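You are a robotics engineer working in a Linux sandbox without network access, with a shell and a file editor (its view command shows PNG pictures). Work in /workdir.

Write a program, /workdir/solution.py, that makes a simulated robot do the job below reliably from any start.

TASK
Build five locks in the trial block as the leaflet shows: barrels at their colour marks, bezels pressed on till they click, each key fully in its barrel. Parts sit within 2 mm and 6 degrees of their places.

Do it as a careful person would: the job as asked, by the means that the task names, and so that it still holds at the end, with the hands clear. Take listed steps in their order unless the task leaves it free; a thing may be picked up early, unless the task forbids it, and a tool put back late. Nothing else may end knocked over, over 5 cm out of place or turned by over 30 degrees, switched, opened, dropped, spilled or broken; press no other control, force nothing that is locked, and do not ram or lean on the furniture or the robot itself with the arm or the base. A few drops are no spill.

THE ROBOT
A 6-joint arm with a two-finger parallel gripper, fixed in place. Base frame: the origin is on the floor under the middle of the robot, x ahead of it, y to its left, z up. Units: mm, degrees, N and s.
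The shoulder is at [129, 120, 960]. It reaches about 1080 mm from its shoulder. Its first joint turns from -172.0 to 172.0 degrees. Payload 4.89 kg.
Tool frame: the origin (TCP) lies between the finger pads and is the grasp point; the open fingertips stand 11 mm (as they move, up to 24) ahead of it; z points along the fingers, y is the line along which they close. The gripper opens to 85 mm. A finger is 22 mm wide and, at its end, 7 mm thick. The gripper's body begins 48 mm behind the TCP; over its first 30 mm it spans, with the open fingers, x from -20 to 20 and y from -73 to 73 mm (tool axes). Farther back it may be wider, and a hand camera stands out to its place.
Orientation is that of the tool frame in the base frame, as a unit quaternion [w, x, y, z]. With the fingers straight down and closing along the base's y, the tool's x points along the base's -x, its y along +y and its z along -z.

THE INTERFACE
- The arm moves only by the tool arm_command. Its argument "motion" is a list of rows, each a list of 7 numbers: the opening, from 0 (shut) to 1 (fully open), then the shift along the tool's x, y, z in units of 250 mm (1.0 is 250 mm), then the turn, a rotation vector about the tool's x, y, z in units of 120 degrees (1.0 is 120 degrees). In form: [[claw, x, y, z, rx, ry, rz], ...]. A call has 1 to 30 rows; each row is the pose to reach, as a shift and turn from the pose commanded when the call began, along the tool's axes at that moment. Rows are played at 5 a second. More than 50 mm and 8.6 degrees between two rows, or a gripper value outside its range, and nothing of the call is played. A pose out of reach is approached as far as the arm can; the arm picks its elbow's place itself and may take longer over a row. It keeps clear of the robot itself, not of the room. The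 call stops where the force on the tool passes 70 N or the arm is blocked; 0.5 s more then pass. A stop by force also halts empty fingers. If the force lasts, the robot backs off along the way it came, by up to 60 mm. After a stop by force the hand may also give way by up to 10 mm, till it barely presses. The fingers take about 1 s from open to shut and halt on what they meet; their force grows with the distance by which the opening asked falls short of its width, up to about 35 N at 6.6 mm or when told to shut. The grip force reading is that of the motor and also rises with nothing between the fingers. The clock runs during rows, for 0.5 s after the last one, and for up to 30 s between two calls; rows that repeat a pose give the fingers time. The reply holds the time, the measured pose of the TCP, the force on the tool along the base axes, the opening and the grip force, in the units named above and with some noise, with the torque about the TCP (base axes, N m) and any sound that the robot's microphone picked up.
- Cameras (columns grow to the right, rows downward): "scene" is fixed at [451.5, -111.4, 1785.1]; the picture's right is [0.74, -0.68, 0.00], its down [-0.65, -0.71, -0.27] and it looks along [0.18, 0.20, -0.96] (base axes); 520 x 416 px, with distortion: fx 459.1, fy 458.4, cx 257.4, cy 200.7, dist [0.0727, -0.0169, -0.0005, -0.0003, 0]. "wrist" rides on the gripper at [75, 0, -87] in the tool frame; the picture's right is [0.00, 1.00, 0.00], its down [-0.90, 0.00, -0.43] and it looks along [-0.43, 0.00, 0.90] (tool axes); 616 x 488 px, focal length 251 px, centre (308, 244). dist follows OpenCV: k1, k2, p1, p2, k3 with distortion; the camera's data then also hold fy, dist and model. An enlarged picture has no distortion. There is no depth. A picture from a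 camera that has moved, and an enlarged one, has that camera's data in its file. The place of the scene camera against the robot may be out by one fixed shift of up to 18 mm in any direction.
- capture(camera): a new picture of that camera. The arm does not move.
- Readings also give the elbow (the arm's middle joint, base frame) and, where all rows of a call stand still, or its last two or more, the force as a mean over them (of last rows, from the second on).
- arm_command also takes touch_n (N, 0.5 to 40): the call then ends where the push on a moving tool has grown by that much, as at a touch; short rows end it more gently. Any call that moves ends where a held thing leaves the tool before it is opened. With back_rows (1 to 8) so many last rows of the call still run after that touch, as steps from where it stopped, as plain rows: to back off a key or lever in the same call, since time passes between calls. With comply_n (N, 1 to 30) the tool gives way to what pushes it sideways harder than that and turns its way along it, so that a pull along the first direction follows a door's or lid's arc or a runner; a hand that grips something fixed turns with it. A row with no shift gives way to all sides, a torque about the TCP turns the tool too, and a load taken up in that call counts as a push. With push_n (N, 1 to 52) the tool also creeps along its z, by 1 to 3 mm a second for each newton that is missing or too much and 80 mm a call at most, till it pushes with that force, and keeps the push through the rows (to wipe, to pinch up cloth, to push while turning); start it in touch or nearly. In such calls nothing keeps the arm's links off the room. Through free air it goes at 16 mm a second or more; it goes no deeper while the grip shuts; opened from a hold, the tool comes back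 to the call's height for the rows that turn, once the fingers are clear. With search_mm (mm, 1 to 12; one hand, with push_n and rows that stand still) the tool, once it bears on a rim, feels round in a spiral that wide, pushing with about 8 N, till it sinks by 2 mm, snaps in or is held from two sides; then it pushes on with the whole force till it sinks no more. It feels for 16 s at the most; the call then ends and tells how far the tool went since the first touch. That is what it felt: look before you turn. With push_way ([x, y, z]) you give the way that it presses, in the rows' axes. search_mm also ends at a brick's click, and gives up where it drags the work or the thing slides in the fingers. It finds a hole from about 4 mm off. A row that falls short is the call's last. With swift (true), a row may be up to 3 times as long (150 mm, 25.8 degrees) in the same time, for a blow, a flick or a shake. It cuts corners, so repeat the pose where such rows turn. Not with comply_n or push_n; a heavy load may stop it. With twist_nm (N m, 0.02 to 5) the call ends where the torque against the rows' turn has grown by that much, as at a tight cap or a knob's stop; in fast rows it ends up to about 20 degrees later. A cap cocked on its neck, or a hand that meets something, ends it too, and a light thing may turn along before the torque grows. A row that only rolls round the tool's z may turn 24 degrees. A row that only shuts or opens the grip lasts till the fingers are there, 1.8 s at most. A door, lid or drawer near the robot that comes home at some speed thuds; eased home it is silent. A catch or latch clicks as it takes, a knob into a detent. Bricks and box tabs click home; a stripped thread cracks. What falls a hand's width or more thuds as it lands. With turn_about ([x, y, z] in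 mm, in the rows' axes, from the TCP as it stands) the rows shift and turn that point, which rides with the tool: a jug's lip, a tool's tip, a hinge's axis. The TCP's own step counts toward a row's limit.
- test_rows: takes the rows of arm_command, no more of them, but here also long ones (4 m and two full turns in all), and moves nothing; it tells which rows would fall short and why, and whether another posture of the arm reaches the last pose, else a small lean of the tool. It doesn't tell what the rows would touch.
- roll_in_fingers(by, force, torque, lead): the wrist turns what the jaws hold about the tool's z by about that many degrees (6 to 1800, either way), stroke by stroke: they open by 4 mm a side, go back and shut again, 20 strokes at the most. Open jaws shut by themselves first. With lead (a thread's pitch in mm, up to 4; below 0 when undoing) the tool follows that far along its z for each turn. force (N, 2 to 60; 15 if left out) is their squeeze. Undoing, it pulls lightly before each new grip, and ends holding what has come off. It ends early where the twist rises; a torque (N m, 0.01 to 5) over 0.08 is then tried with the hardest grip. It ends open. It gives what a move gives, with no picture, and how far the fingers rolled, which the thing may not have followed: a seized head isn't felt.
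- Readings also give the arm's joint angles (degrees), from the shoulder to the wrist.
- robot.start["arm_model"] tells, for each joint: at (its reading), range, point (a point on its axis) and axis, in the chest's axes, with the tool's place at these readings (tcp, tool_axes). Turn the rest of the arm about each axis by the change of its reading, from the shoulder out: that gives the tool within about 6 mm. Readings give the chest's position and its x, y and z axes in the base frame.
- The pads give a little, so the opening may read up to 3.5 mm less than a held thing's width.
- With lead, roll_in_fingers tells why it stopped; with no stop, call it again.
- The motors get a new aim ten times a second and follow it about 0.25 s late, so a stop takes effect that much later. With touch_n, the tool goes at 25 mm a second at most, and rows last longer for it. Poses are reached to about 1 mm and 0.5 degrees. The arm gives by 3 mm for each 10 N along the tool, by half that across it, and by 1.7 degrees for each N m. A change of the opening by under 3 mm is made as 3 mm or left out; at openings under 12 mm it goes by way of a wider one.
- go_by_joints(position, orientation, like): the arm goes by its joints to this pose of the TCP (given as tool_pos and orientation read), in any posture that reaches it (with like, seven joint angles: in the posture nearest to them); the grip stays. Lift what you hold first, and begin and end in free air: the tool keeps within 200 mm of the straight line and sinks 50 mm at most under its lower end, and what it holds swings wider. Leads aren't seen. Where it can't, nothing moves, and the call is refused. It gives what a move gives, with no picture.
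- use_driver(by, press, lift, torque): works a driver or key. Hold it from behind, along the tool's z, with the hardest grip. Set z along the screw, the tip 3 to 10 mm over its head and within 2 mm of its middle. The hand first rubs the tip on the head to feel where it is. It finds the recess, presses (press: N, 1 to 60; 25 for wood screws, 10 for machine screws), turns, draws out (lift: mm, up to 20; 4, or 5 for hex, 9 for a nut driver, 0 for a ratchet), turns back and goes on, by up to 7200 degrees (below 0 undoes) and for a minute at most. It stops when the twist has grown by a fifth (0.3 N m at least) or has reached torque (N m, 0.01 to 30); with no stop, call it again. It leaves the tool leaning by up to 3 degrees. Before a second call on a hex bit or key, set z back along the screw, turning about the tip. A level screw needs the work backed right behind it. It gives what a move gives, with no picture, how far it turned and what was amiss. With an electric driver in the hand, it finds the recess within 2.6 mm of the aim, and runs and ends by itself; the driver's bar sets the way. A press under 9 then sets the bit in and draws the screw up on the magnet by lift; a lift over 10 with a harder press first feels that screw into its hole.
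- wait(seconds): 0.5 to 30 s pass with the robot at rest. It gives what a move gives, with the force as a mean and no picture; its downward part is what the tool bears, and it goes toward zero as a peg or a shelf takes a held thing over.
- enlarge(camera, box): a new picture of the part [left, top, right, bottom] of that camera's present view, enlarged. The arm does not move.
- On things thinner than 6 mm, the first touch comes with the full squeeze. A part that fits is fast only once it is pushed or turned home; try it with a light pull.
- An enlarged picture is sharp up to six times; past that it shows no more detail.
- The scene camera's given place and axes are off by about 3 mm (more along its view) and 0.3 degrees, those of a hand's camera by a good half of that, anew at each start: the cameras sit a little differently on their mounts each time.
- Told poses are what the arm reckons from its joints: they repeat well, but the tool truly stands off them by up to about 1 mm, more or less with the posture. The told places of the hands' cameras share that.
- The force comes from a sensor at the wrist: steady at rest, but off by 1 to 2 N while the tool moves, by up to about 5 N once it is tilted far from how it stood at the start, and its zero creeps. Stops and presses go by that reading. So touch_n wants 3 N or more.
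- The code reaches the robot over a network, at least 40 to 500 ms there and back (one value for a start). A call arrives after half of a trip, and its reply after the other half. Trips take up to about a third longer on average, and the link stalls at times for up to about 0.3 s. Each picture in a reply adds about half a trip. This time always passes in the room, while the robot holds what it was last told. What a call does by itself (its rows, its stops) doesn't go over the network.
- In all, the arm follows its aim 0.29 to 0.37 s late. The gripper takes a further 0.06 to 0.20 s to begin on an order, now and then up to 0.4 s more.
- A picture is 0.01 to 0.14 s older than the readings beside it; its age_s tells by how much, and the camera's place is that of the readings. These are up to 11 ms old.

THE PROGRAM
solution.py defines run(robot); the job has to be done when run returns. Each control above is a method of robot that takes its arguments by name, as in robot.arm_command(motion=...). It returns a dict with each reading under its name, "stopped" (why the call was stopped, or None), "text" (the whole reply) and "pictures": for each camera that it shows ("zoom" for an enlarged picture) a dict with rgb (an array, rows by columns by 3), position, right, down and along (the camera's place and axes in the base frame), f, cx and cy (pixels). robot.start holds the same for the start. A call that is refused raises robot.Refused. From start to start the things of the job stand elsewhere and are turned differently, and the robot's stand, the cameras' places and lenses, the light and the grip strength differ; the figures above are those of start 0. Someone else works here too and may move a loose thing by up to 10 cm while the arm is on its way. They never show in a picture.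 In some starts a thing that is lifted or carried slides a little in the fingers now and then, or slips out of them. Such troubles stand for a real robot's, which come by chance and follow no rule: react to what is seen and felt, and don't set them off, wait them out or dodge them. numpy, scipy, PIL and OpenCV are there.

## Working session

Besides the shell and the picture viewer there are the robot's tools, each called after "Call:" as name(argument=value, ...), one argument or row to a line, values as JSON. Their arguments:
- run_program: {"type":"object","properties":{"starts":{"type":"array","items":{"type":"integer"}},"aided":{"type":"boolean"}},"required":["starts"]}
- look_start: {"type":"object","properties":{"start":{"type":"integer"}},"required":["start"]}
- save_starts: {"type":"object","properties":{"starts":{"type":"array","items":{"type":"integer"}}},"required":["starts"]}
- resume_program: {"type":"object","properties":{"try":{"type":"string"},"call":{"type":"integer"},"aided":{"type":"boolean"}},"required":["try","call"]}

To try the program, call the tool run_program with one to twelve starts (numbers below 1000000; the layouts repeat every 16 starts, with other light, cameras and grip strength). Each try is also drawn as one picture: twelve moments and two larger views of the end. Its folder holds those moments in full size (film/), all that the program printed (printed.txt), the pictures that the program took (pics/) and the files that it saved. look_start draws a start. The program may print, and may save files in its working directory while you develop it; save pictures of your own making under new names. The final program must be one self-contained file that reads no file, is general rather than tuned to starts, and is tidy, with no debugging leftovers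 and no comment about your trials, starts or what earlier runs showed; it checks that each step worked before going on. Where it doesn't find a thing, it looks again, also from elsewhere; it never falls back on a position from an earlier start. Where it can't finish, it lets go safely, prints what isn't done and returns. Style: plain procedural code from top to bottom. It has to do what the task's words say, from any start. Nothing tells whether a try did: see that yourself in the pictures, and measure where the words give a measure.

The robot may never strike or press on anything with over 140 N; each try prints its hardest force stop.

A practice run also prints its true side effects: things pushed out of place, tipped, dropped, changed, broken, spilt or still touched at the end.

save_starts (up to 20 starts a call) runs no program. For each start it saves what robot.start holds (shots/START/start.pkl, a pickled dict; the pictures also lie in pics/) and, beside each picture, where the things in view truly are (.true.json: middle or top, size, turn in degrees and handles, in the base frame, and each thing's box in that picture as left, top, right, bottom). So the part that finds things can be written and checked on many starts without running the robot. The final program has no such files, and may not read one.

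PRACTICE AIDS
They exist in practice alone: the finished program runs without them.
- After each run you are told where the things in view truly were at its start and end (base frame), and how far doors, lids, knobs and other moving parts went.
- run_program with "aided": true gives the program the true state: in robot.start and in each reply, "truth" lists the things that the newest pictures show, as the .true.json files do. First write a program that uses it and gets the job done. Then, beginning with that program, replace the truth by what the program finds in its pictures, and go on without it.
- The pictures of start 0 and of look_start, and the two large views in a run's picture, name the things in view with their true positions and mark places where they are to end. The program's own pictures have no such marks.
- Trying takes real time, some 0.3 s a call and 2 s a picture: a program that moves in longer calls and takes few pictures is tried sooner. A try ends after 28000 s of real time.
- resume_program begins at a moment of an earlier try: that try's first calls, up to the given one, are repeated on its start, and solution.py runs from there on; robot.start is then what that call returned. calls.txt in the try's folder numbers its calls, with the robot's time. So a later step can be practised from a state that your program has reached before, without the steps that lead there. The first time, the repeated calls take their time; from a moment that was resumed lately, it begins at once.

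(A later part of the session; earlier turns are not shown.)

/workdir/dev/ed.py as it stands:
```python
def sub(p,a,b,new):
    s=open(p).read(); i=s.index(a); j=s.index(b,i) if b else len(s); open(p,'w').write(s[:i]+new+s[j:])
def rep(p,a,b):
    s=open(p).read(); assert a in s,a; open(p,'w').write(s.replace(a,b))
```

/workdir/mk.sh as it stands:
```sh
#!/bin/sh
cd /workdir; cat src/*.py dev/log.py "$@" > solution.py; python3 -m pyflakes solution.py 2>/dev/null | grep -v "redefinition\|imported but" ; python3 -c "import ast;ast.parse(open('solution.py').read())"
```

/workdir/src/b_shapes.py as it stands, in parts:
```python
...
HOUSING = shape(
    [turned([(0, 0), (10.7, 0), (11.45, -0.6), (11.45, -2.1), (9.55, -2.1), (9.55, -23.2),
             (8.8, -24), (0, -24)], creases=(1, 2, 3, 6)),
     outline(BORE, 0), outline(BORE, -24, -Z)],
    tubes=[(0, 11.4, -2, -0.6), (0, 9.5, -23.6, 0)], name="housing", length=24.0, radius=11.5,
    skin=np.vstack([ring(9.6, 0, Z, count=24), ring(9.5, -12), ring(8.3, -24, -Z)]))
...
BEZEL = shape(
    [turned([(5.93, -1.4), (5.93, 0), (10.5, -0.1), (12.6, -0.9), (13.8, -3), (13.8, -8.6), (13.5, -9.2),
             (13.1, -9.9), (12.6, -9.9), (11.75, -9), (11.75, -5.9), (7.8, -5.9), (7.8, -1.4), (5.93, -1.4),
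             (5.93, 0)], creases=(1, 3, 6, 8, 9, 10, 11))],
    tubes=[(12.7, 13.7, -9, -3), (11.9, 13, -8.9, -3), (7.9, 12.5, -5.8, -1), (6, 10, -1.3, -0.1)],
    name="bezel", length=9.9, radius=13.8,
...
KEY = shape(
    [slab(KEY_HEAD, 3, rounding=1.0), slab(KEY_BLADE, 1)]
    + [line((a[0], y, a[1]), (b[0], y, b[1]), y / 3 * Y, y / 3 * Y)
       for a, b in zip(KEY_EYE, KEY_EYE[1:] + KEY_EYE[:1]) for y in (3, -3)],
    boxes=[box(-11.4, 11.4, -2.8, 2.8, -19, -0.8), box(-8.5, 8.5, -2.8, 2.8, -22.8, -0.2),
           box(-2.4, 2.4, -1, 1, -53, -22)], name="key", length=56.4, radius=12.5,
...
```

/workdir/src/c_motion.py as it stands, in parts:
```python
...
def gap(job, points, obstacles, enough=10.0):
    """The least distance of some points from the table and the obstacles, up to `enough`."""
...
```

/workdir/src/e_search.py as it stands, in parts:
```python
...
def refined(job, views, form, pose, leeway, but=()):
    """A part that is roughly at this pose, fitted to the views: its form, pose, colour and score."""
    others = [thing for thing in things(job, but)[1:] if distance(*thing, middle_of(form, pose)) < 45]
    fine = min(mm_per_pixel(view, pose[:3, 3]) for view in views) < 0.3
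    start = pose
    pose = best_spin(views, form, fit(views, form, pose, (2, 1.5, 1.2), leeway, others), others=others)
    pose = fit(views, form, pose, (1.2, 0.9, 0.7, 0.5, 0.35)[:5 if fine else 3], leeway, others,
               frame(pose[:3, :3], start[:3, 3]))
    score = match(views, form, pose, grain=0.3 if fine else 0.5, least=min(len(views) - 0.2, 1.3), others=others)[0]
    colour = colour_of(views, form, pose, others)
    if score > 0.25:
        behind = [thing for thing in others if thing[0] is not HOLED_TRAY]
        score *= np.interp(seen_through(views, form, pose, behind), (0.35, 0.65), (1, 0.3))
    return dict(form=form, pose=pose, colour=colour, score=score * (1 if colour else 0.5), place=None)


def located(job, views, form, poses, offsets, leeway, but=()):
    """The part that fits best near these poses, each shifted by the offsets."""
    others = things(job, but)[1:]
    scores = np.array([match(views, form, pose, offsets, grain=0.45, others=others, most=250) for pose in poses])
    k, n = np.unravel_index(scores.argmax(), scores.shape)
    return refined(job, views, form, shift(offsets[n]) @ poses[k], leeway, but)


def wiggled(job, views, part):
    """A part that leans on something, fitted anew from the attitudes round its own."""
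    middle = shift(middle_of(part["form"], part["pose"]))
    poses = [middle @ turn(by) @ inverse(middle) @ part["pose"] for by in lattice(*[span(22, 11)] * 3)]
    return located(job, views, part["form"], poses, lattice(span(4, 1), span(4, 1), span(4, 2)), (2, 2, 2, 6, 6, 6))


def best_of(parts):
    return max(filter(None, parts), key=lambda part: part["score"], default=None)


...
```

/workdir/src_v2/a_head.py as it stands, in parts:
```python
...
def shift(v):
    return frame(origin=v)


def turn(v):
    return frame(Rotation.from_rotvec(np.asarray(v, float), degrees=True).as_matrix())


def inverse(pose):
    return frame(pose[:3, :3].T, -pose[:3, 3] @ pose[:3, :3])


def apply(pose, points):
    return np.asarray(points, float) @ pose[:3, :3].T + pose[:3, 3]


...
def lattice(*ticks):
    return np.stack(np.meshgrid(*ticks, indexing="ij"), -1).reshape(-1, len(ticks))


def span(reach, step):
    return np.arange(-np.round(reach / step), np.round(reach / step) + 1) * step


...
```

```bash
cd /workdir && cat src/h_job.py; cat dev/log.py dev/inject.py; cat dev/sum.sh
```

```text
# ---------------------------------------------------------------- the job

def colour_for(job, form, place):
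    return job["colours"][place] if form in (BARREL, KEY) else "grey"


def home(job, form, place):
    """The part of this form that is home in a place, or None."""
    return next((part for part in job["parts"] if part["form"] is form and part["place"] == place), None)


def off_axis(job, part, place):
    return np.linalg.norm((middle_of(part["form"], part["pose"]) - job["sockets"][place][:3, 3])[:2])


def right_side_up(job, views, bezel):
    """Tells a flat bezel's top from its underside, which shows the same rings and more."""
    over = bezel["pose"] @ shift(-BEZEL["length"] * Z) @ turn(180 * X)
    other = refined(job, views, BEZEL, over, (2, 2, 1, 1, 1, 10))
    return max((bezel, other), key=lambda part: part["score"] - 0.05 * part["pose"][2, 2])


def inspect(job, part):
    """Looks at a loose part from close by and corrects what is known of it; gives the views."""
    form, colour, pose = part["form"], part["colour"], part["pose"]
    point, upright = middle_of(form, pose), is_upright(pose)
    views = views_from(job, point, 200, 120, (25, 0))
    forget(job, part)
    if not views:
        raise Mishap(f"a {form['name']} lies where the camera cannot get to")
    leeway = (2, 2, 0.3, 0.3, 0.3, 10) if upright else (2, 2, 1, 5, 5, 10)
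    seen = best_of([refined(job, views, form, pose, leeway),
                    located(job, views, form, [pose], lattice(span(9, 0.6), span(9, 0.6), [0]), leeway)])
    if not upright or seen["score"] < (0.4 if form is KEY else 0.55) or seen["colour"] != colour:
        seen = best_of([refined(job, views, form, seen["pose"], (2, 2, 1, 3, 3, 10)),
                        explain(job, views, point, [form], odd=True)])
    if seen["score"] < 0.55:
        seen = best_of([seen, wiggled(job, views, seen)])
        other = explain(job, views, point, [f for f in PARTS if f is not form], odd=True)
        seen = other if other and other["score"] > max(0.5, seen["score"] + 0.12) else seen
    if seen["score"] < 0.3 or not seen["colour"]:
        job["ghosts"].append(point)
        raise Mishap(f"no {form['name']} is found where one was seen", point)
    part.update(right_side_up(job, views, seen) if seen["form"] is BEZEL else seen)
    job["parts"].append(part)
    if seen["form"] is not form or seen["colour"] != colour:
        raise Mishap(f"what seemed a {colour} {form['name']} is a {seen['colour']} {seen['form']['name']}")
    if form is BARREL and abs(seen["pose"][2, 2]) < 0.7:    # its slot shows only from the cap's side
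        views += views_from(job, point, 200, 120, (35,), side=seen["pose"][:3, 2])
        part["pose"] = refined(job, views, form, seen["pose"], (1, 1, 1, 3, 3, 10), [part])["pose"]
    return views


def see_seat(job, form, place):
    """The part of this form that sits in or on a place, by pictures, or None."""
    goal, leeway = seat(job, form, place), (0.8, 0.8, 2, 0.7, 0.7, 10)
    views = views_from(job, goal[:3, 3], 175, 90, (28, 0))
    if not views:
        return None
    heights = np.arange(-0.8, form["travel"] + 4, 0.4)
    part = best_of([refined(job, views, form, goal, leeway),
                    located(job, views, form, [goal], lattice(span(1, 0.5), span(1, 0.5), heights), leeway)])
    if part["score"] < (0.3 if form is KEY else 0.55):
        foot = shift(-form["length"] * Z)
        leaning = [goal @ foot @ turn(tilt * turn(way * Z)[:3, 0]) @ inverse(foot)
                   for tilt in (7, 15, 24) for way in range(0, 360, 30)]
        offsets = lattice(span(4, 0.8), span(4, 0.8), heights[::2])
        job["ground"] = ground_map(job)
        askew = best_of([located(job, views, form, leaning, offsets, (2, 2, 2, 4, 4, 10)),
                         explain(job, views, goal[:3, 3], [form], odd=True)])
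        part = askew if askew["score"] > max(0.38, part["score"] + 0.08) else part
    if part["score"] < (0.28 if form is KEY else 0.38):
        return None
    return right_side_up(job, views, part) if form is BEZEL else part


def finish(job, form, place, part):
    """Presses a part that was seen in its place home or turns it straight, as needed, and books it."""
    goal, colour, snaps = seat(job, form, place), colour_for(job, form, place), form in (BEZEL, KEY)
    for attempt in range(5):
        clicked = snaps and place in job["clicked"]
        if clicked and (part is None or part["score"] < 0.45):
            part = dict(form=form, pose=goal, colour=colour, score=0.45, place=None)
        if part is None:
            raise Mishap(f"no {form['name']} is seen in its place", goal[:3, 3])
        error = inverse(goal) @ part["pose"]
        if np.hypot(*error[:2, 3]) > 2 or not is_upright(error) or part["colour"] != colour:
            break
        if snaps and attempt < 2 and (not clicked or error[2, 3] > 1.6):
            press(job, part, place)
        elif not clicked and error[2, 3] > (0.8 if snaps else 1.6):
            break
        else:
            part["pose"] = goal @ shift(error[:3, 3] * (1, 1, 0)) @ turn(heading(error[:3, 0]) * Z)
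            if form is BEZEL or attempt == 4 or abs(wrapped(heading(error[:3, 0]), 180)) < 3 + attempt / 2:
                part["place"] = place
                job["clicked"].discard(place)
                break
            straighten(job, part, place)
        part = see_seat(job, form, place)
    job["parts"].append(part)


def lay_aside(job, part, place, views):
    """Sets a part down on a free spot, upright if the hand can turn it so; tells whether it could."""
    spots = list(free_spots(job))
    way = way_upright(job, part, spots) or way_lying(job, part, spots, place)
    if way:
        pick(job, part, way, views)
        set_down(job, way["goals"])
    return way is not None


def make_room(job, part, place, views):
    """Lays a part that cannot go straight to its place aside, or else its nearest neighbour."""
    def apart(other):
        return np.linalg.norm(middle_of(other["form"], other["pose"]) - middle_of(part["form"], part["pose"]))

    if not lay_aside(job, part, place, views):
        loose = [other for other in job["parts"] if other is not part and other["place"] is None]
        other = min((other for other in loose if other["form"] is not KEY), key=apart, default=None)
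        if other is None or apart(other) > 55 or not lay_aside(job, other, place, inspect(job, other)):
            raise Mishap(f"a {part['form']['name']} cannot be gripped", part["pose"][:3, 3])


def choose(job, form, place):
    """The loose part that is best taken for a place, or None."""
    def effort(part):
        away = off_axis(job, part, place)
        return (10 * (away > 20) + away / 300 + 3 * (part["pose"][2, 2] < 0.98) - 2 * part["score"]
                + 4 * part.get("tries", 0))

    return min((part for part in job["parts"] if part["form"] is form and part["place"] is None
                and part["colour"] == colour_for(job, form, place)), key=effort, default=None)


def find_lost(job, form, place, point=None):
    """Looks for a part that is lost: in its place, else round a point, else on the whole table."""
    near = point is None or np.linalg.norm((point - job["sockets"][place][:3, 3])[:2]) < 40
    part = see_seat(job, form, place) if near and is_lacking(job, form, colour_for(job, form, place)) else None
    if part and not any(overlap(part, other) for other in job["parts"] if other["place"] is None):
        finish(job, form, place, part)
    elif point is None:
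        survey(job)
    else:
        look_around(job, point)


def install(job, form, place):
    """One attempt to bring a part home."""
    part = choose(job, form, place)
    if part is None:
        return find_lost(job, form, place)
    for other in job["parts"]:
        if other["place"] is None and other is not part and off_axis(job, other, place) < 24:
            return make_room(job, other, place, inspect(job, other))
    part["tries"] = part.get("tries", 0) + 1
    views = inspect(job, part)
    way = way_home(job, part, place)
    if way is None:
        return make_room(job, part, place, views)
    under = home(job, BARREL if form is KEY else HOUSING, place)
    pick(job, part, way, views)
    insert(job, place, (under["form"], under["pose"]) if under else (SOCKET, job["sockets"][place]))
    let_go(job)
    finish(job, form, place, see_seat(job, form, place))


def build(job):
    """Works through the steps in their order, with several attempts at each."""
    attempts = {(k, place): 0 for k in range(len(PARTS)) for place in range(5)}
    points = []
    while True:
        steps = [(k, count // 4, place) for (k, place), count in attempts.items() if count < 12
                 and not home(job, PARTS[k], place) and (k == 0 or home(job, PARTS[k - 1], place))]
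        if not steps:
            return
        k, _, place = min(steps)
        attempts[k, place] += 1
        try:
            if job["held"]:
                empty_hand(job)
            while points:
                find_lost(job, PARTS[k], place, points.pop())
            if not home(job, PARTS[k], place):
                install(job, PARTS[k], place)
        except (Mishap, job["robot"].Refused) as mishap:
            print("Trying again:", mishap.args[0])
            points += mishap.args[1:]


def withdraw(job):
    """Leaves the hand empty, open and clear of everything."""
    if job["held"]:
        empty_hand(job)
    move(job, shift(max(job["base"][2] - job["aim"][2, 3], 0) * Z) @ job["aim"])
    set_grip(job, FULL_OPENING)


def run(robot):
    job = begin(robot)
    for steps in ((find_block, measure_camera_mount, measure_block, survey, build), (withdraw,)):
        try:
            for step in steps:
                step(job)
        except (Trouble, Mishap, robot.Refused) as trouble:
            print("Stopped:", trouble.args[0])
    missing = [f"{form['name']} {place + 1}" for form in PARTS for place in range(5) if not home(job, form, place)]
    print("Not done: " + ", ".join(missing) if missing else "All five locks are built.")


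import pickle,time,sys,traceback
T0=time.time(); LIMIT=5000; LOG=[]; JOB={}; SURVEYS=[]; STATES=[]
np.set_printoptions(precision=1,suppress=True,linewidth=170)
import builtins
TRACE=open('trace.txt','w')
def print(*a,**k):
    builtins.print(*a,**k,file=TRACE,flush=True)
    if str(a[0]).startswith(('Trying','Stopped','Not done','All five','real')): builtins.print(*a,**k)
def T(): return '%4.0f'%JOB['job']['reply']['time_s']
def caller(n=2): return sys._getframe(n).f_code.co_name
def log(tag,form,pose,views,before,score,*a):
    d=inverse(before)@pose
    print(f"{T()} #{len(LOG):<3} {tag} {form['name']}",pose[:3,3].round(1),'d',(pose-before)[:3,3],'turn',turn_of(d).round(1),'tilt %.1f yaw %.1f score %.2f'%(angle(pose[:3,2],Z),wrapped(heading(pose[:3,0]),180),score),*a)
    LOG.append((tag,form['name'],pose,[dict(v,fields={},rgb=cv2.imencode('.jpg',v['rgb'],[1,96])[1]) for v in views],before,score))
def wrap(name):
    def deco(g):
        f=globals()[name]; globals()[name]=lambda *a,**k:g(f,*a,**k)
    return deco
@wrap('begin')
def _(f,robot): JOB['job']=f(robot); return JOB['job']
@wrap('refined')
def _(f,job,views,form,pose,*a,**k):
    r=f(job,views,form,pose,*a,**k); c=caller(3)
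    if c in('pick',): log(c,form,r['pose'],views,pose,r['score'],r['colour'],*(['h %.1f'%(r['pose'][2,3]-job['sockets'][0][2,3]-form['seat'])] if 0 else []))
    return r
@wrap('views_from')
def _(f,job,point,*a,**k):
    JOB['views']=f(job,point,*a,**k)
    if caller(3)=='inspect': LOG.append(('views','key',shift(point),[dict(v,fields={},rgb=cv2.imencode('.jpg',v['rgb'],[1,96])[1]) for v in JOB['views']],shift(point),0))
    return JOB['views']
@wrap('see_seat')
def _(f,job,form,place):
    r=f(job,form,place); g=seat(job,form,place)
    if r: log('see_seat',form,r['pose'],JOB['views'],g,r['score'],r['colour'])
    else: log('see_seat NONE',form,g,JOB['views'],g,0)
    return r
@wrap('explain')
def _(f,job,views,point,forms,odd,*a,**k):
    r=f(job,views,point,forms,odd,*a,**k); c=caller(3)
    if r and c not in('search','inspect','see_seat'): log('explain',r['form'],r['pose'],views,r['pose'],r['score'],r['colour'])
    elif odd and c=='search': print('      peak',point.round(),r and (r['form']['name'],r['colour'],round(float(r['score']),2),round(angle(r['pose'][:3,2],Z))))
    return r
@wrap('measure_hold')
def _(f,job,view,*a):
    b=job['held']['pose']; r=f(job,view,*a); log('held',job['held']['form'],view['tool']@job['held']['pose'],[view],view['tool']@b,match([view],job['held']['form'],view['tool']@job['held']['pose'])[0],'open',job['reply']['opening'],'SLID' if r else ''); return r
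@wrap('aim')
def _(f,job,goal,*a):
    r=f(job,goal,*a); t=JOB['ref']=r[0]@inverse(job['held']['pose']); print('      target',min(((r[0]-g)[:3,3] for g in goal),key=np.linalg.norm),'short',r[1],'tilt %.0f yaw %.0f'%(angle(t[:3,2],-Z),wrapped(heading(t[:3,1])-90))); return r
@wrap('plan')
def _(f,job,part,*a,**k):
    t=time.time(); r=f(job,part,*a,**k)
    if r:
        p,g=part['pose']@r['grasp'],r['goal']@r['grasp']
        print('      plan %.1fs cost %.1f spare %d w %.0f pick tilt %.0f yaw %.0f put tilt %.0f yaw %.0f'%(time.time()-t,r['cost'],r['spare'],r['width'],angle(p[:3,2],-Z),wrapped(heading(p[:3,1])-90),angle(g[:3,2],-Z),wrapped(heading(g[:3,1])-90)),inverse(r['grasp'])[:3,3])
    else: print('      plan %.1fs NONE'%(time.time()-t))
    return r
@wrap('descend')
def _(f,job,target,*a):
    r=f(job,target,*a); c=caller(3); ref=JOB['ref'] if c in('insert','set_down') else target
    if r or c!='close_on': print('      down',c,(job['tool']-ref)[:3,3],job['reply']['ft_force'],'TOUCH' if r else '')
    if c=='press': JOB['ref']=shift(2*Z)@target
    return r
@wrap('push')
def _(f,job,force,*a,**k):
    n=len(job['clicked']); f(job,force,*a,**k); r=job['reply']
    if force>1.5 or len(job['clicked'])>n: print('      push',force,'SEARCH' if 'search_mm' in k else '',(job['tool']-JOB['ref'])[:3,3],r['ft_force'],'click' if len(job['clicked'])>n else '',(r['stopped'] or '')[:70])
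@wrap('note')
def _(f,job,reply):
    if time.time()-T0>LIMIT: raise SystemError('watchdog')
    r=f(job,reply); s=reply.get('stopped'); h=[l for l in reply['text'].splitlines() if l.startswith('heard') and 'snap' not in l]
    if (s and 'as was asked' not in s and 'sank' not in s) or h: print(T(),'  STOP',s,h,reply['tool_pos'],reply['opening'],reply['ft_force'])
    return r
@wrap('update_parts')
def _(f,job,views):
    t=time.time(); old=list(job['parts']); state=pickle.dumps({k:v for k,v in job.items() if k not in('robot','reply')}); f(job,views)
    SURVEYS.append((state,[dict(v,fields={},rgb=cv2.imencode('.jpg',v['rgb'],[1,97])[1]) for v in views]))
    d=lambda p:f"{p['form']['name'][:3]}{(p['colour'] or '-')[0]}{p['score']:.2f}"+(f"/{angle(p['pose'][:3,2],Z):.0f}" if p['pose'][2,2]<.99 else '')+(str(middle_of(p['form'],p['pose']).round()) if old else '')
    print(T(),'SURVEY %d views %.0fs'%(len(views),time.time()-t),'gone',*[d(p) for p in old if not any(p is q for q in job['parts'])],'new',*[d(p) for p in job['parts'] if not any(p is q for q in old)],'lacking',[x['name'] for x in lacking(job)])
@wrap('set_grip')
def _(f,job,o):
    r=f(job,o)
    if caller(3)=='close_on' and o==0: print('      shut',r)
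    return r
@wrap('inspect')
def _(f,job,part):
    STATES.append((len(LOG),pickle.dumps(({k:v for k,v in job.items() if k not in('robot','reply')},part))))
    b=part['pose']; v=f(job,part); log('INSPECTED',part['form'],part['pose'],v,b,part['score'],part['colour']); return v
@wrap('install')
def _(f,job,form,place): print(T(),'==',form['name'],place); return f(job,form,place)
@wrap('straighten')
def _(f,job,part,place): print('      STRAIGHTEN'); return f(job,part,place)
@wrap('run')
def _(f,robot):
    try: f(robot)
    finally:
        pickle.dump(STATES,open('states.pkl','wb')); pickle.dump(LOG,open('log.pkl','wb')); pickle.dump(SURVEYS,open('surveys.pkl','wb'))
        job=JOB['job']; print('block',job['block'][:3,3],round(heading(job['block'][:3,0]),1)); print('real %.0f s'%(time.time()-T0))

RNG={}
@wrap('pick')
def _(f,job,part,*a):
    if not RNG: RNG['g']=np.random.default_rng(int(job['robot'].start['pictures']['scene']['rgb'].sum())); RNG['n']={}
    name=part['form']['name']; n=RNG['n'][name]=RNG['n'].get(name,0)+1
    RNG['drop']=n in DROPS.get(name,())
    return f(job,part,*a)
@wrap('play')
def _(f,job,poses,**o):
    if job['held'] and RNG.get('drop') and caller(3)=='travel':
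        RNG['drop']=False; k=int(RNG['g'].integers(1,min(len(poses),27)+1)); held=job['held']
        ps=(poses+poses[-1:]*2)[:k+2]; rows=rows_for(job,ps)
        for r in rows[max(k-2,0):]: r[0]=(held['width']+6)/85
        note(job,job['robot'].arm_command(motion=rows)); job['aim']=job['tool']; job['held']=None; set_grip(job,0)
        print(T(),'  INJECT drop',held['form']['name'],held['colour'],'row',k,'of',len(poses),(job['tool']@held['pose'])[:3,3])
        raise Mishap('slipped',(job['tool']@held['pose'])[:3,3])
    return f(job,poses,**o)
DROPS=dict(housing=(2,),barrel=(2,),bezel=(2,),key=(1,4))
#!/bin/sh
# short digest of runs
for d in "$@"; do echo "## $d"; grep -v peak $d/trace.txt | grep "Trying\|SURVEY\|STOP\|SLID\|STRAI\|INJECT\|Stopped\|Not done" | sed 's/new bar.*lacking/new .. lacking/; s/new bez.*lacking/new .. lacking/; s/new hou.*lacking/new .. lacking/' | cut -c1-170; done
```

```bash
cd /workdir && ./mk.sh && wc -l solution.py
```

```text
1821 solution.py
```

Call:
run_program(
  starts=[59,60,64,65,66,67],
)

```text
start 59: the program ran to its end; ended at 719 s after 506 calls; force stops 0; side effects: none; picture: runs/022_start59/film.png
truly, at the start (base frame, mm): lock housing middle [789.0, 237.0, 752.0], turned 127.0 degrees; red barrel middle [735.0, 5.0, 764.0], turned -90.0 degrees; lock housing middle [930.0, 177.0, 752.0], turned 13.0 degrees; yellow barrel middle [733.0, 229.0, 756.0], turned -145.0 degrees; lock housing middle [774.0, -150.0, 752.0], turned -140.0 degrees; green barrel middle [788.0, -100.0, 756.0], turned -85.0 degrees; lock housing middle [724.0, -160.0, 752.0], turned 148.0 degrees; blue barrel middle [681.0, -47.0, 756.0], turned -130.0 degrees; lock housing middle [876.0, 90.0, 752.0], turned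 -42.0 degrees; white barrel middle [659.0, 68.0, 756.0], turned -177.0 degrees; chrome bezel middle [673.0, -123.0, 745.0], turned 176.0 degrees; red trial key middle [818.0, -320.0, 776.0], turned -90.0 degrees; chrome bezel middle [666.0, -276.0, 745.0], turned -176.0 degrees; yellow trial key middle [818.0, -420.0, 776.0], turned -90.0 degrees; chrome bezel middle [748.0, -318.0, 753.0], turned -90.0 degrees; green trial key middle [819.0, -270.0, 776.0], turned -90.0 degrees
truly, at the end (base frame, mm): red barrel middle [915.0, 2.0, 771.0], turned -90.0 degrees; yellow barrel middle [915.0, -54.0, 771.0], turned -90.0 degrees; lock housing middle [915.0, -222.0, 771.0], turned -91.0 degrees; green barrel middle [915.0, -110.0, 771.0], turned -91.0 degrees; blue barrel middle [915.0, -166.0, 771.0], turned -90.0 degrees; white barrel middle [915.0, -222.0, 771.0], turned -92.0 degrees; chrome bezel middle [915.0, -110.0, 784.0], turned 173.0 degrees; red trial key middle [915.0, 2.0, 786.0], turned -91.0 degrees; chrome bezel middle [915.0, -166.0, 784.0], turned -178.0 degrees; yellow trial key middle [915.0, -54.0, 786.0], turned -90.0 degrees; chrome bezel middle [915.0, -222.0, 784.0], turned -85.0 degrees; green trial key middle [915.0, -110.0, 786.0], turned -90.0 degrees; chrome bezel middle [915.0, -54.0, 784.0], turned -157.0 degrees; blue trial key middle [915.0, -166.0, 786.0], turned -90.0 degrees; chrome bezel middle [915.0, 2.0, 784.0], turned -11.0 degrees; white trial key middle [915.0, -222.0, 786.0], turned -90.0 degrees
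All five locks are built.
real 1229 s

start 60: the program ran to its end; ended at 1005 s after 542 calls; force stops 0; side effects: none; picture: runs/022_start60/film.png
truly, at the start (base frame, mm): lock housing middle [827.0, -153.0, 760.0], turned 137.0 degrees; red barrel middle [826.0, -62.0, 764.0], turned 19.0 degrees; lock housing middle [832.0, -102.0, 760.0], turned 94.0 degrees; yellow barrel middle [853.0, 234.0, 756.0], turned 141.0 degrees; lock housing middle [822.0, -203.0, 752.0], turned 47.0 degrees; green barrel middle [723.0, -19.0, 756.0], turned -103.0 degrees; lock housing middle [726.0, -91.0, 752.0], turned -66.0 degrees; blue barrel middle [733.0, 67.0, 756.0], turned -117.0 degrees; lock housing middle [1013.0, 126.0, 752.0], turned 113.0 degrees; white barrel middle [942.0, 142.0, 756.0], turned -5.0 degrees; chrome bezel middle [757.0, -211.0, 745.0], turned 73.0 degrees; red trial key middle [871.0, -392.0, 776.0], turned -86.0 degrees; chrome bezel middle [798.0, -347.0, 753.0], turned -86.0 degrees; yellow trial key middle [879.0, -492.0, 776.0], turned -86.0 degrees; chrome bezel middle [731.0, -273.0, 745.0], turned -115.0 degrees; green trial key middle [868.0, -342.0, 776.0], turned -86.0 degrees
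truly, at the end (base frame, mm): lock housing middle [965.0, -216.0, 771.0], turned 92.0 degrees; red barrel middle [965.0, -48.0, 771.0], turned 90.0 degrees; yellow barrel middle [965.0, -104.0, 771.0], turned 90.0 degrees; lock housing middle [965.0, -272.0, 771.0], turned 91.0 degrees; green barrel middle [965.0, -160.0, 771.0], turned -89.0 degrees; blue barrel middle [965.0, -216.0, 771.0], turned -89.0 degrees; white barrel middle [965.0, -272.0, 771.0], turned -90.0 degrees; chrome bezel middle [965.0, -216.0, 784.0], turned 24.0 degrees; red trial key middle [965.0, -48.0, 786.0], turned -90.0 degrees; chrome bezel middle [965.0, -272.0, 784.0], turned -78.0 degrees; yellow trial key middle [965.0, -104.0, 786.0], turned -90.0 degrees; chrome bezel middle [965.0, -160.0, 784.0], turned -111.0 degrees; green trial key middle [965.0, -160.0, 786.0], turned -89.0 degrees; chrome bezel middle [965.0, -48.0, 784.0], turned -166.0 degrees; blue trial key middle [965.0, -216.0, 786.0], turned -88.0 degrees; chrome bezel middle [965.0, -104.0, 784.0], turned -18.0 degrees
Trying again: the fingers did not close on the part
All five locks are built.
real 1640 s

start 64: the program ran to its end; ended at 938 s after 602 calls; force stops 0; side effects: none; picture: runs/022_start64/film.png
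truly, at the start (base frame, mm): lock housing middle [723.0, -56.0, 750.0], turned -171.0 degrees; red barrel middle [579.0, 40.0, 756.0], turned 59.0 degrees; lock housing middle [753.0, 166.0, 752.0], turned 24.0 degrees; yellow barrel middle [694.0, 264.0, 756.0], turned 95.0 degrees; lock housing middle [551.0, 124.0, 752.0], turned -27.0 degrees; green barrel middle [668.0, -79.0, 756.0], turned 12.0 degrees; lock housing middle [709.0, -85.0, 752.0], turned 75.0 degrees; blue barrel middle [654.0, 108.0, 764.0], turned -16.0 degrees; lock housing middle [599.0, 248.0, 752.0], turned 122.0 degrees; white barrel middle [583.0, 124.0, 747.0], turned 85.0 degrees; chrome bezel middle [605.0, -57.0, 745.0], turned -122.0 degrees; red trial key middle [731.0, -262.0, 776.0], turned -80.0 degrees; chrome bezel middle [660.0, -198.0, 753.0], turned -44.0 degrees; yellow trial key middle [749.0, -361.0, 776.0], turned -80.0 degrees; chrome bezel middle [591.0, -237.0, 745.0], turned 153.0 degrees; green trial key middle [723.0, -213.0, 776.0], turned -80.0 degrees
truly, at the end (base frame, mm): red barrel middle [815.0, 52.0, 771.0], turned 89.0 degrees; yellow barrel middle [815.0, -4.0, 771.0], turned 90.0 degrees; green barrel middle [815.0, -60.0, 771.0], turned 90.0 degrees; lock housing middle [815.0, -172.0, 771.0], turned 91.0 degrees; blue barrel middle [815.0, -116.0, 771.0], turned -89.0 degrees; white barrel middle [815.0, -172.0, 771.0], turned -90.0 degrees; chrome bezel middle [815.0, -4.0, 784.0], turned -114.0 degrees; red trial key middle [815.0, 52.0, 786.0], turned -89.0 degrees; chrome bezel middle [815.0, -172.0, 784.0], turned -21.0 degrees; yellow trial key middle [815.0, -4.0, 786.0], turned -90.0 degrees; chrome bezel middle [815.0, -116.0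, 784.0], turned 155.0 degrees; green trial key middle [815.0, -60.0, 786.0], turned -90.0 degrees; chrome bezel middle [815.0, -60.0, 784.0], turned -76.0 degrees; blue trial key middle [815.0, -116.0, 786.0], turned -89.0 degrees; chrome bezel middle [815.0, 52.0, 784.0], turned -72.0 degrees; white trial key middle [815.0, -172.0, 786.0], turned -90.0 degrees
Trying again: a housing is no longer where it was
Trying again: a housing slipped out of the fingers
All five locks are built.
real 1699 s

start 65: the program ran to its end; ended at 881 s after 542 calls; force stops 0; side effects: none; picture: runs/022_start65/film.png
truly, at the start (base frame, mm): lock housing middle [649.0, -142.0, 752.0], turned 124.0 degrees; red barrel middle [712.0, 35.0, 764.0], turned 169.0 degrees; lock housing middle [843.0, 235.0, 752.0], turned 155.0 degrees; yellow barrel middle [753.0, 258.0, 756.0], turned -32.0 degrees; lock housing middle [695.0, 246.0, 752.0], turned 103.0 degrees; green barrel middle [752.0, -144.0, 756.0], turned -123.0 degrees; lock housing middle [635.0, -93.0, 752.0], turned -68.0 degrees; blue barrel middle [634.0, 125.0, 756.0], turned 28.0 degrees; lock housing middle [624.0, -363.0, 752.0], turned -112.0 degrees; white barrel middle [715.0, 158.0, 764.0], turned -83.0 degrees; chrome bezel middle [695.0, -243.0, 753.0], turned -64.0 degrees; red trial key middle [782.0, -301.0, 776.0], turned -81.0 degrees; chrome bezel middle [615.0, -208.0, 745.0], turned -86.0 degrees; yellow trial key middle [799.0, -400.0, 776.0], turned -81.0 degrees; chrome bezel middle [677.0, -320.0, 749.0], turned -136.0 degrees; green trial key middle [774.0, -252.0, 776.0], turned -81.0 degrees
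truly, at the end (base frame, mm): lock housing middle [865.0, -223.0, 771.0], turned 91.0 degrees; red barrel middle [865.0, 2.0, 771.0], turned 91.0 degrees; blue barrel middle [865.0, -166.0, 771.0], turned 90.0 degrees; white barrel middle [865.0, -222.0, 771.0], turned -91.0 degrees; chrome bezel middle [865.0, -166.0, 784.0], turned -70.0 degrees; red trial key middle [865.0, 2.0, 786.0], turned -90.0 degrees; chrome bezel middle [865.0, -110.0, 784.0], turned -93.0 degrees; yellow trial key middle [865.0, -54.0, 786.0], turned -90.0 degrees; chrome bezel middle [865.0, 2.0, 784.0], turned -146.0 degrees; green trial key middle [865.0, -110.0, 786.0], turned -91.0 degrees; chrome bezel middle [865.0, -223.0, 784.0], turned 172.0 degrees; blue trial key middle [865.0, -167.0, 786.0], turned -90.0 degrees; chrome bezel middle [865.0, -54.0, 784.0], turned -58.0 degrees; white trial key middle [865.0, -222.0, 786.0], turned -90.0 degrees; leaflet middle [1091.0, -17.0, 873.0], turned -75.0 degrees; barrel board middle [720.0, 55.0, 750.0], turned -90.0 degrees
Trying again: a barrel slipped out of the fingers
All five locks are built.
real 1491 s

start 66: the program ran to its end; ended at 786 s after 535 calls; force stops 0; side effects: none; picture: runs/022_start66/film.png
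truly, at the start (base frame, mm): lock housing middle [847.0, 33.0, 752.0], turned -175.0 degrees; red barrel middle [685.0, -95.0, 764.0], turned -90.0 degrees; lock housing middle [710.0, 147.0, 752.0], turned -147.0 degrees; yellow barrel middle [630.0, 134.0, 756.0], turned -138.0 degrees; lock housing middle [613.0, -244.0, 752.0], turned 137.0 degrees; green barrel middle [790.0, -190.0, 756.0], turned 21.0 degrees; lock housing middle [807.0, -17.0, 752.0], turned 28.0 degrees; blue barrel middle [670.0, -199.0, 756.0], turned -163.0 degrees; lock housing middle [627.0, -173.0, 752.0], turned 143.0 degrees; white barrel middle [623.0, -117.0, 756.0], turned 94.0 degrees; chrome bezel middle [619.0, -300.0, 745.0], turned -2.0 degrees; red trial key middle [755.0, -376.0, 776.0], turned -90.0 degrees; chrome bezel middle [685.0, -325.0, 753.0], turned -90.0 degrees; yellow trial key middle [755.0, -476.0, 776.0], turned -90.0 degrees; chrome bezel middle [648.0, -375.0, 749.0], turned 128.0 degrees; green trial key middle [755.0, -326.0, 776.0], turned -90.0 degrees
truly, at the end (base frame, mm): red barrel middle [865.0, -98.0, 771.0], turned -90.0 degrees; green barrel middle [865.0, -210.0, 771.0], turned 90.0 degrees; blue barrel middle [865.0, -266.0, 771.0], turned -89.0 degrees; lock housing middle [865.0, -322.0, 771.0], turned 90.0 degrees; white barrel middle [865.0, -322.0, 771.0], turned 90.0 degrees; chrome bezel middle [865.0, -266.0, 784.0], turned -1.0 degrees; red trial key middle [865.0, -98.0, 786.0], turned -90.0 degrees; chrome bezel middle [865.0, -322.0, 784.0], turned -94.0 degrees; yellow trial key middle [865.0, -154.0, 786.0], turned -90.0 degrees; chrome bezel middle [865.0, -98.0, 784.0], turned 127.0 degrees; green trial key middle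 [865.0, -210.0, 786.0], turned -90.0 degrees; chrome bezel middle [865.0, -210.0, 784.0], turned 155.0 degrees; blue trial key middle [865.0, -266.0, 786.0], turned -90.0 degrees; chrome bezel middle [865.0, -154.0, 784.0], turned 156.0 degrees; white trial key middle [865.0, -322.0, 786.0], turned -89.0 degrees; leaflet middle [1069.0, -232.0, 873.0], turned -80.0 degrees
Trying again: the fingers did not close on the part
All five locks are built.
real 1370 s

start 67: the program ran to its end; ended at 1053 s after 570 calls; force stops 0; side effects: none; picture: runs/022_start67/film.png
truly, at the start (base frame, mm): lock housing middle [768.0, 44.0, 752.0], turned -122.0 degrees; red barrel middle [579.0, -44.0, 747.0], turned 98.0 degrees; lock housing middle [608.0, -163.0, 752.0], turned 112.0 degrees; yellow barrel middle [584.0, 141.0, 756.0], turned 80.0 degrees; lock housing middle [752.0, -152.0, 752.0], turned -71.0 degrees; green barrel middle [580.0, -115.0, 756.0], turned -114.0 degrees; lock housing middle [659.0, 83.0, 760.0], turned 140.0 degrees; blue barrel middle [585.0, 31.0, 756.0], turned -17.0 degrees; lock housing middle [677.0, -161.0, 752.0], turned 39.0 degrees; white barrel middle [579.0, 91.0, 756.0], turned -48.0 degrees; chrome bezel middle [635.0, -225.0, 753.0], turned -90.0 degrees; red trial key middle [705.0, -326.0, 776.0], turned -90.0 degrees; chrome bezel middle [582.0, -246.0, 745.0], turned -78.0 degrees; yellow trial key middle [705.0, -426.0, 776.0], turned -90.0 degrees; chrome bezel middle [602.0, -344.0, 750.0], turned -163.0 degrees; green trial key middle [705.0, -276.0, 776.0], turned -90.0 degrees
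truly, at the end (base frame, mm): red barrel middle [815.0, -48.0, 771.0], turned -91.0 degrees; lock housing middle [815.0, -272.0, 771.0], turned -90.0 degrees; green barrel middle [815.0, -160.0, 771.0], turned -90.0 degrees; blue barrel middle [815.0, -216.0, 771.0], turned -90.0 degrees; white barrel middle [815.0, -272.0, 771.0], turned -90.0 degrees; chrome bezel middle [815.0, -272.0, 784.0], turned -94.0 degrees; red trial key middle [815.0, -48.0, 786.0], turned -91.0 degrees; chrome bezel middle [815.0, -216.0, 784.0], turned -85.0 degrees; yellow trial key middle [815.0, -104.0, 786.0], turned -90.0 degrees; chrome bezel middle [815.0, -48.0, 784.0], turned -161.0 degrees; green trial key middle [815.0, -160.0, 786.0], turned -90.0 degrees; chrome bezel middle [815.0, -104.0, 784.0], turned 123.0 degrees; blue trial key middle [815.0, -216.0, 786.0], turned -90.0 degrees; chrome bezel middle [815.0, -160.0, 784.0], turned 104.0 degrees; white trial key middle [815.0, -272.0, 786.0], turned -90.0 degrees; leaflet middle [1038.0, -184.0, 873.0], turned -83.0 degrees
Trying again: a housing is no longer where it was
All five locks are built.
real 1756 s
```

```bash
cd /workdir && cp -r src src_v3 && dev/sum.sh runs/022_*
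```

```text
## runs/022_start59
  62 SURVEY 19 views 10s gone new .. lacking []
 631 #93  held key [ 916.1 -110.8  861.1] d [ 1.1 -0.1 -1. ] turn [ 1.1 -1.  -1.2] tilt 1.4 yaw 88.6 score 0.61 open 24.4 SLID
## runs/022_start60
  93 SURVEY 21 views 13s gone new .. lacking []
Trying again: the fingers did not close on the part
 244 SURVEY 6 views 3s gone houg0.68[725. -90. 753.] new .. lacking []
 269 #21  held housing [ 964.7 -102.6  821.2] d [0.4 0.2 2.8] turn [ 1.4  0.4 -0. ] tilt 1.5 yaw -90.0 score 0.72 open 20.9 SLID
 339 #32  held barrel [ 967.1 -272.1  833.7] d [ 2.8 -0.6 -3.1] turn [-0.5 -0.3  0. ] tilt 0.8 yaw -89.9 score 0.77 open 14.4 SLID
## runs/022_start64
  69 SURVEY 21 views 25s gone new .. lacking []
Trying again: a housing is no longer where it was
 137 SURVEY 6 views 3s gone new .. lacking []
 182 #16  held housing [815.2 -60.7 819.7] d [ 0.8 -0.3  1.6] turn [ 0.8 -0.2 -0. ] tilt 0.7 yaw 90.0 score 0.74 open 20.8 SLID
 248   STOP stopped in row 6: the held thing left the tool; the commanded pose is now the measured one [] [714.2, 0.6, 816.8] 0.0 [-0.1, -0.2, 0.1]
Trying again: a housing slipped out of the fingers
 260 SURVEY 6 views 5s gone new .. lacking []
      STRAIGHTEN
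## runs/022_start65
  72 SURVEY 21 views 15s gone new .. lacking []
 290   STOP stopped in row 15: the held thing left the tool; the commanded pose is now the measured one [] [793.8, -75.9, 853.6] 0.0 [-0.5, 0.4, 0.8]
Trying again: a barrel slipped out of the fingers
 304 SURVEY 6 views 4s gone new .. lacking []
      STRAIGHTEN
 378 #43  held barrel [ 866.7 -110.   833.7] d [ 1.7  0.4 -1.9] turn [ 1.  -1.2 -0. ] tilt 1.6 yaw 89.7 score 0.77 open 14.4 SLID
## runs/022_start66
  73 SURVEY 21 views 19s gone new .. lacking []
Trying again: the fingers did not close on the part
 236 SURVEY 6 views 2s gone houg0.73[710. 148. 753.] new .. lacking []
## runs/022_start67
  88 SURVEY 21 views 18s gone new .. lacking []
Trying again: a housing is no longer where it was
 198 SURVEY 6 views 1s gone new .. lacking []
 468 #52  held barrel [693.  256.5 795.3] d [ 0.1 -1.2  0.3] turn [-0.6 -1.  49.3] tilt 87.1 yaw -0.9 score 0.72 open 11.9 SLID
 510 #58  held barrel [816.  -47.2 834.2] d [ 1.7  0.1 -0.9] turn [ 7.2  1.  -0. ] tilt 7.2 yaw -89.9 score 0.67 open 14.3 SLID
 543 #60  held barrel [817.  -46.5 834.5] d [ 2.7  0.4 -0.2] turn [1.  0.3 0. ] tilt 1.0 yaw -90.0 score 0.69 open 14.3 SLID
      STRAIGHTEN
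```

View /workdir/runs/022_start60/film.png

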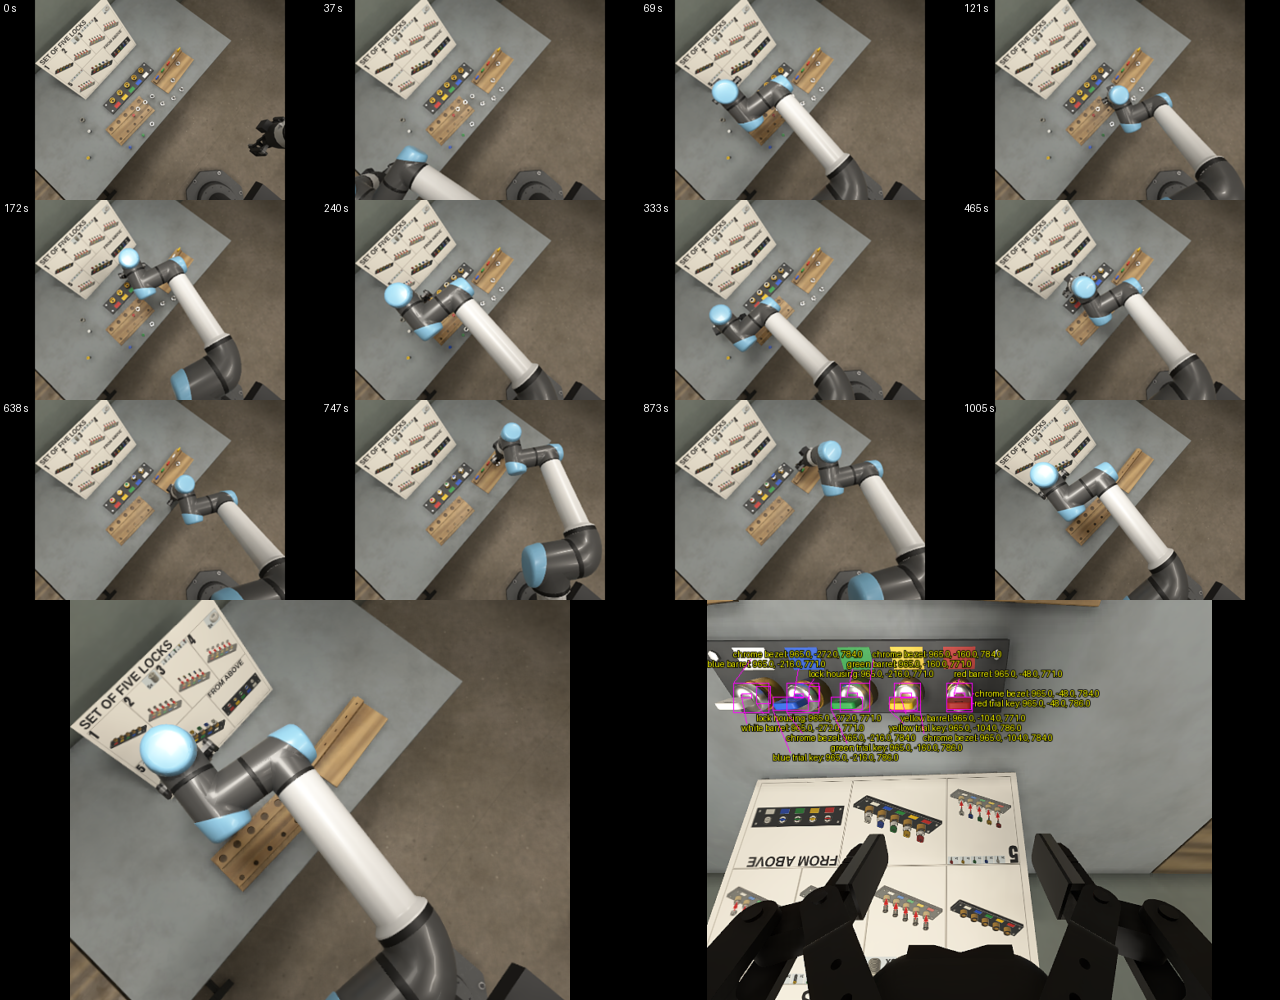

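```bash
cd /workdir && cat dev/t44.py dev/t40.py dev/lib.py dev/ed.py; sed -n 1,30p dev/t27.py; nproc
```

```text
exec(open('/workdir/dev/t27.py').read().split("if __name__")[0])
exec(open('/workdir/dev/t40.py').read().split("if __name__")[0].split('\n',1)[1])
# replay old inspections offline
ims=[]
for run,k,sv in (('100',186,None),('107',184,None),('97',77,None),('97',83,None),('108',142,None),('100',98,None),('100',195,None)):
    run='runs/021_start'+run; L,get=logs(run); tag,f,p,vs=get(k)
    S=pickle.load(open(run+'/surveys.pkl','rb')); job=fix(pickle.loads(S[min(len(S)-1,4)][0])); del S
    job['parts']=[q for q in job['parts'] if q['place'] is not None and not(q['form'] is BEZEL and f is BEZEL)]; job['ground']=ground_map(job)
    views_from=lambda *a,**kw:list(vs)
    part=dict(form=f,pose=L[k][4],colour='white' if f is KEY else 'grey',score=.4,place=None); t=time.time()
    try: inspect(job,part); print(run,k,part['form']['name'],part['colour'],'%.2f'%part['score'],middle_of(f,part['pose']),'tilt %.0f %.1fs'%(angle(part['pose'][:3,2],Z),time.time()-t)); print('   ',chain(job,dict(part),0) if forget(job,part) is None else '')
    except Mishap as m: print(run,k,m.args[0])
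    ims.append(crop(vs[0],middle_of(f,p),[(part['form'],part['pose'])],80))
mont(ims,4,'pics/a.png')
exec(open('/workdir/dev/lib.py').read())
F={f['name']:f for f in (*PARTS,SOCKET)}
def logs(run):
    L=pickle.load(open(run+'/log.pkl','rb'))
    def get(k):
        tag,name,pose,views,before,score=L[k]
        vs=[dict(v,fields={},rgb=cv2.imdecode(v['rgb'],1)) for v in views]
        return tag,F[name],pose,vs
    return L,get
def crop(v,p,items,w=50,size=300):
    c=project(v,p); h=w/2/mm_per_pixel(v,p); s=size/(2*h)
    M=np.float32([[s,0,size/2-s*c[0]],[0,s,size/2-s*c[1]]])
    u=dict(v,rgb=cv2.warpAffine(v['rgb'],M,(size,size),flags=cv2.INTER_CUBIC),f=v['f']*s,centre=v['centre']*s+M[:,2],fields={})
    return overlay(u,items)
if __name__=='__main__':
    L,get=logs('runs/021_start100'); ims=[]
    for k in (97,98,99,82):
        tag,f,p,vs=get(k); print(k,tag,len(vs))
        flip=p@shift(-9.2*Z)@turn(180*X)
        if tag!='held':
            a=fit(vs,f,flip,(1,.7,.5,.35),(2,2,.5,.3,.3,5)); print(match(vs,f,p,grain=.3),match(vs,f,a,grain=.3),(a-flip)[:3,3])
        else: a=fit(vs,f,flip,(2,1.5,1,.7,.5,.35),(2,2,2,3,3,3)); print(match(vs,f,p,grain=.3),match(vs,f,a,grain=.3),(a-flip)[:3,3])
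        ims+=[crop(vs[-1],middle_of(f,p),[],40),crop(vs[-1],middle_of(f,p),[(f,a)],40)]
    mont(ims,4,'pics/a.png')
import pickle,time,glob,json,sys,os
exec(''.join(open(f).read() for f in sorted(glob.glob('/workdir/src/*.py'))))
np.set_printoptions(precision=2,suppress=True,linewidth=170)
def mont(ims,cols,path,sc=1):
    ims=[cv2.resize(i,None,fx=sc,fy=sc,interpolation=cv2.INTER_AREA) for i in ims]
    while len(ims)%cols: ims.append(np.zeros_like(ims[0]))
    cv2.imwrite(path,np.vstack([np.hstack(ims[i:i+cols]) for i in range(0,len(ims),cols)]))
def overlay(v,items,gain=1):
    im=np.clip(v['rgb'][...,::-1].astype(float)*gain,0,255).astype(np.uint8).copy()
    for k,(form,pose) in enumerate(items):
        P,_=seen_edges(v,form,pose,[o for j,o in enumerate(items) if j!=k])
        for q in project(v,apply(pose,P)):
            if abs(q).max()<2000: cv2.circle(im,(int(round(q[0]*8)),int(round(q[1]*8))),7,(255,0,255),-1,cv2.LINE_AA,3)
    return im
def loadpic(f):
    p=json.load(open(f[:-4]+'.json')); p['rgb']=cv2.imread(f)[...,::-1].copy(); return p
def v0(p):
    m=np.load('/workdir/dev/m0.npy'); v=view_of(p); v['at']=v['at']+m[:3]@v['axes']; v['axes']=Rotation.from_rotvec(m[3:]/100).as_matrix()@v['axes']; return v
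def rectify(v,c,yaw,w,h,s=20,tick=1):
    ex=turn(yaw*Z)[:3,0]; ey=np.cross(ex,Z)
    A,B=np.meshgrid((np.arange(int(w*s))+.5)/s-w/2,(np.arange(int(h*s))+.5)/s-h/2)
    im=sample(v['rgb'][...,::-1].copy(),project(v,np.array(c,float)+A[...,None]*ex+B[...,None]*ey)).copy()
    for k in range(0,w+1,tick): cv2.line(im,(int(k*s),0),(int(k*s),12 if k%(5*tick)==0 else 6),(0,0,255),1)
    for k in range(0,h+1,tick): cv2.line(im,(0,int(k*s)),(12 if k%(5*tick)==0 else 6,int(k*s)),(0,0,255),1)
    return im
def sub(p,a,b,new):
    s=open(p).read(); i=s.index(a); j=s.index(b,i) if b else len(s); open(p,'w').write(s[:i]+new+s[j:])
def rep(p,a,b):
    s=open(p).read(); assert a in s,a; open(p,'w').write(s.replace(a,b))
exec(open('/workdir/dev/lib.py').read())
F={f['name']:f for f in PARTS}
def fix(job):
    for p in job['parts']: p['form']=F[p['form']['name']]
    job['leaflet']=LEAFLET,job['leaflet'][1]
    job['fixtures']=[(min((PLATE,HOLED_TRAY,KEY_TRAY),key=lambda g:abs(len(g['edges'])-len(f['edges']))),p) for f,p in job['fixtures']]
    job.setdefault('missed',[]); job['ground']=ground_map(job)
    return job
def state(run,k=0):
    st,V=pickle.load(open(run+'/surveys.pkl','rb'))[k]
    for v in V: v['rgb']=cv2.imdecode(v['rgb'],1)
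    return fix(pickle.loads(st)),V
def showway(part,r):
    if not r: return 'NONE'
    p,g=part['pose']@r['grasp'],r['goal']@r['grasp']
    return 'c%.0f w%.0f sp%d pick %.0f/%.0f put %.0f/%.0f'%(r['cost'],r['width'],r['spare'],angle(p[:3,2],-Z),wrapped(heading(p[:3,1])-90),angle(g[:3,2],-Z),wrapped(heading(g[:3,1])-90))
def chain(job,part,place):
    t=time.time(); out=[]; job['parts'].append(part)
    for k in range(4):
        w=way_home(job,part,place); tag='HOME '
        if not w:
            spots=list(free_spots(job)); w=way_upright(job,part,spots); tag='UP '
        if not w: w=way_lying(job,part,spots,place); tag='LIE '
        out.append(tag+showway(part,w))
        if not w: break
        forget(job,part); job['held']=dict(part,pose=inverse(w['grasp']),width=w['width'])
        try: handiest(job,seats(job,part['form'],place) if tag=='HOME ' else w['goals'],part['form']['guided']-1.6 if tag=='HOME ' else 4.5)
        except Mishap: out.append('ASKEW!')
        job['held']=None; job['parts'].append(part)
        if tag=='HOME ': break
2
```

```bash
cd /workdir && cat > /tmp/e.py <<'E'
exec(open('/workdir/dev/ed.py').read())
sub('src/e_search.py','def wiggled','def best_of','''def wiggled(job, views, part):
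    """A part that leans on something, fitted anew from the attitudes round its own."""
    form, middle = part["form"], shift(-part["form"]["length"] / 2 * Z)
    poses = [part["pose"] @ middle @ turn(swing) @ turn(spin * Z) @ inverse(middle)
             for swing in lattice(span(22, 11), span(22, 11), [0]) for spin in range(0, 180, 15 if form is KEY else 90)]
    return located(job, views, form, poses, lattice(span(6, 1), span(6, 1), span(6, 2)), (2, 2, 2, 6, 6, 6))


''')
rep('src/e_search.py','''(0.35, 0.65), (1, 0.3))
''','''(0.35, 0.65), (1, 0.3))
    if form in (HOUSING, BEZEL) and gap(job, apply(pose, form["hull"]), [t for t in others if t[0]["name"]]) < -2:
        score *= 0.5    # it would be sunk into another thing
''')
E
python3 /tmp/e.py; time python3 dev/t44.py
```

```text
runs/021_start100 186 key white 0.86 [ 764.07 -294.24  751.64] tilt 109 2.7s
    LIE c7 w24 sp12 pick 14/13 put 7/-90 > HOME c24 w24 sp12 pick 43/90 put 45/0 0.2s
runs/021_start107 184 key white 0.87 [ 920.22 -315.3   741.75] tilt 89 2.5s
    LIE c8 w24 sp12 pick 3/-39 put 2/-90 > HOME c24 w24 sp12 pick 43/90 put 45/0 0.2s
runs/021_start97 77 no key is found where one was seen
runs/021_start97 83 no key is found where one was seen
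runs/021_start108 142 no bezel is found where one was seen
runs/021_start100 98 bezel grey 0.73 [694.19 239.92 745.5 ] tilt 180 0.4s
    LIE c21 w28 sp12 pick 45/1 put 47/90 > HOME c17 w28 sp12 pick 48/90 put 40/0 2.6s
runs/021_start100 195 key white 0.86 [ 762.37 -299.94  751.82] tilt 108 2.6s
    LIE c7 w24 sp12 pick 9/13 put 12/-90 > HOME c24 w24 sp12 pick 43/90 put 45/0 0.3s
real	0m53.178s
user	1m22.634s
sys	0m0.930s
```

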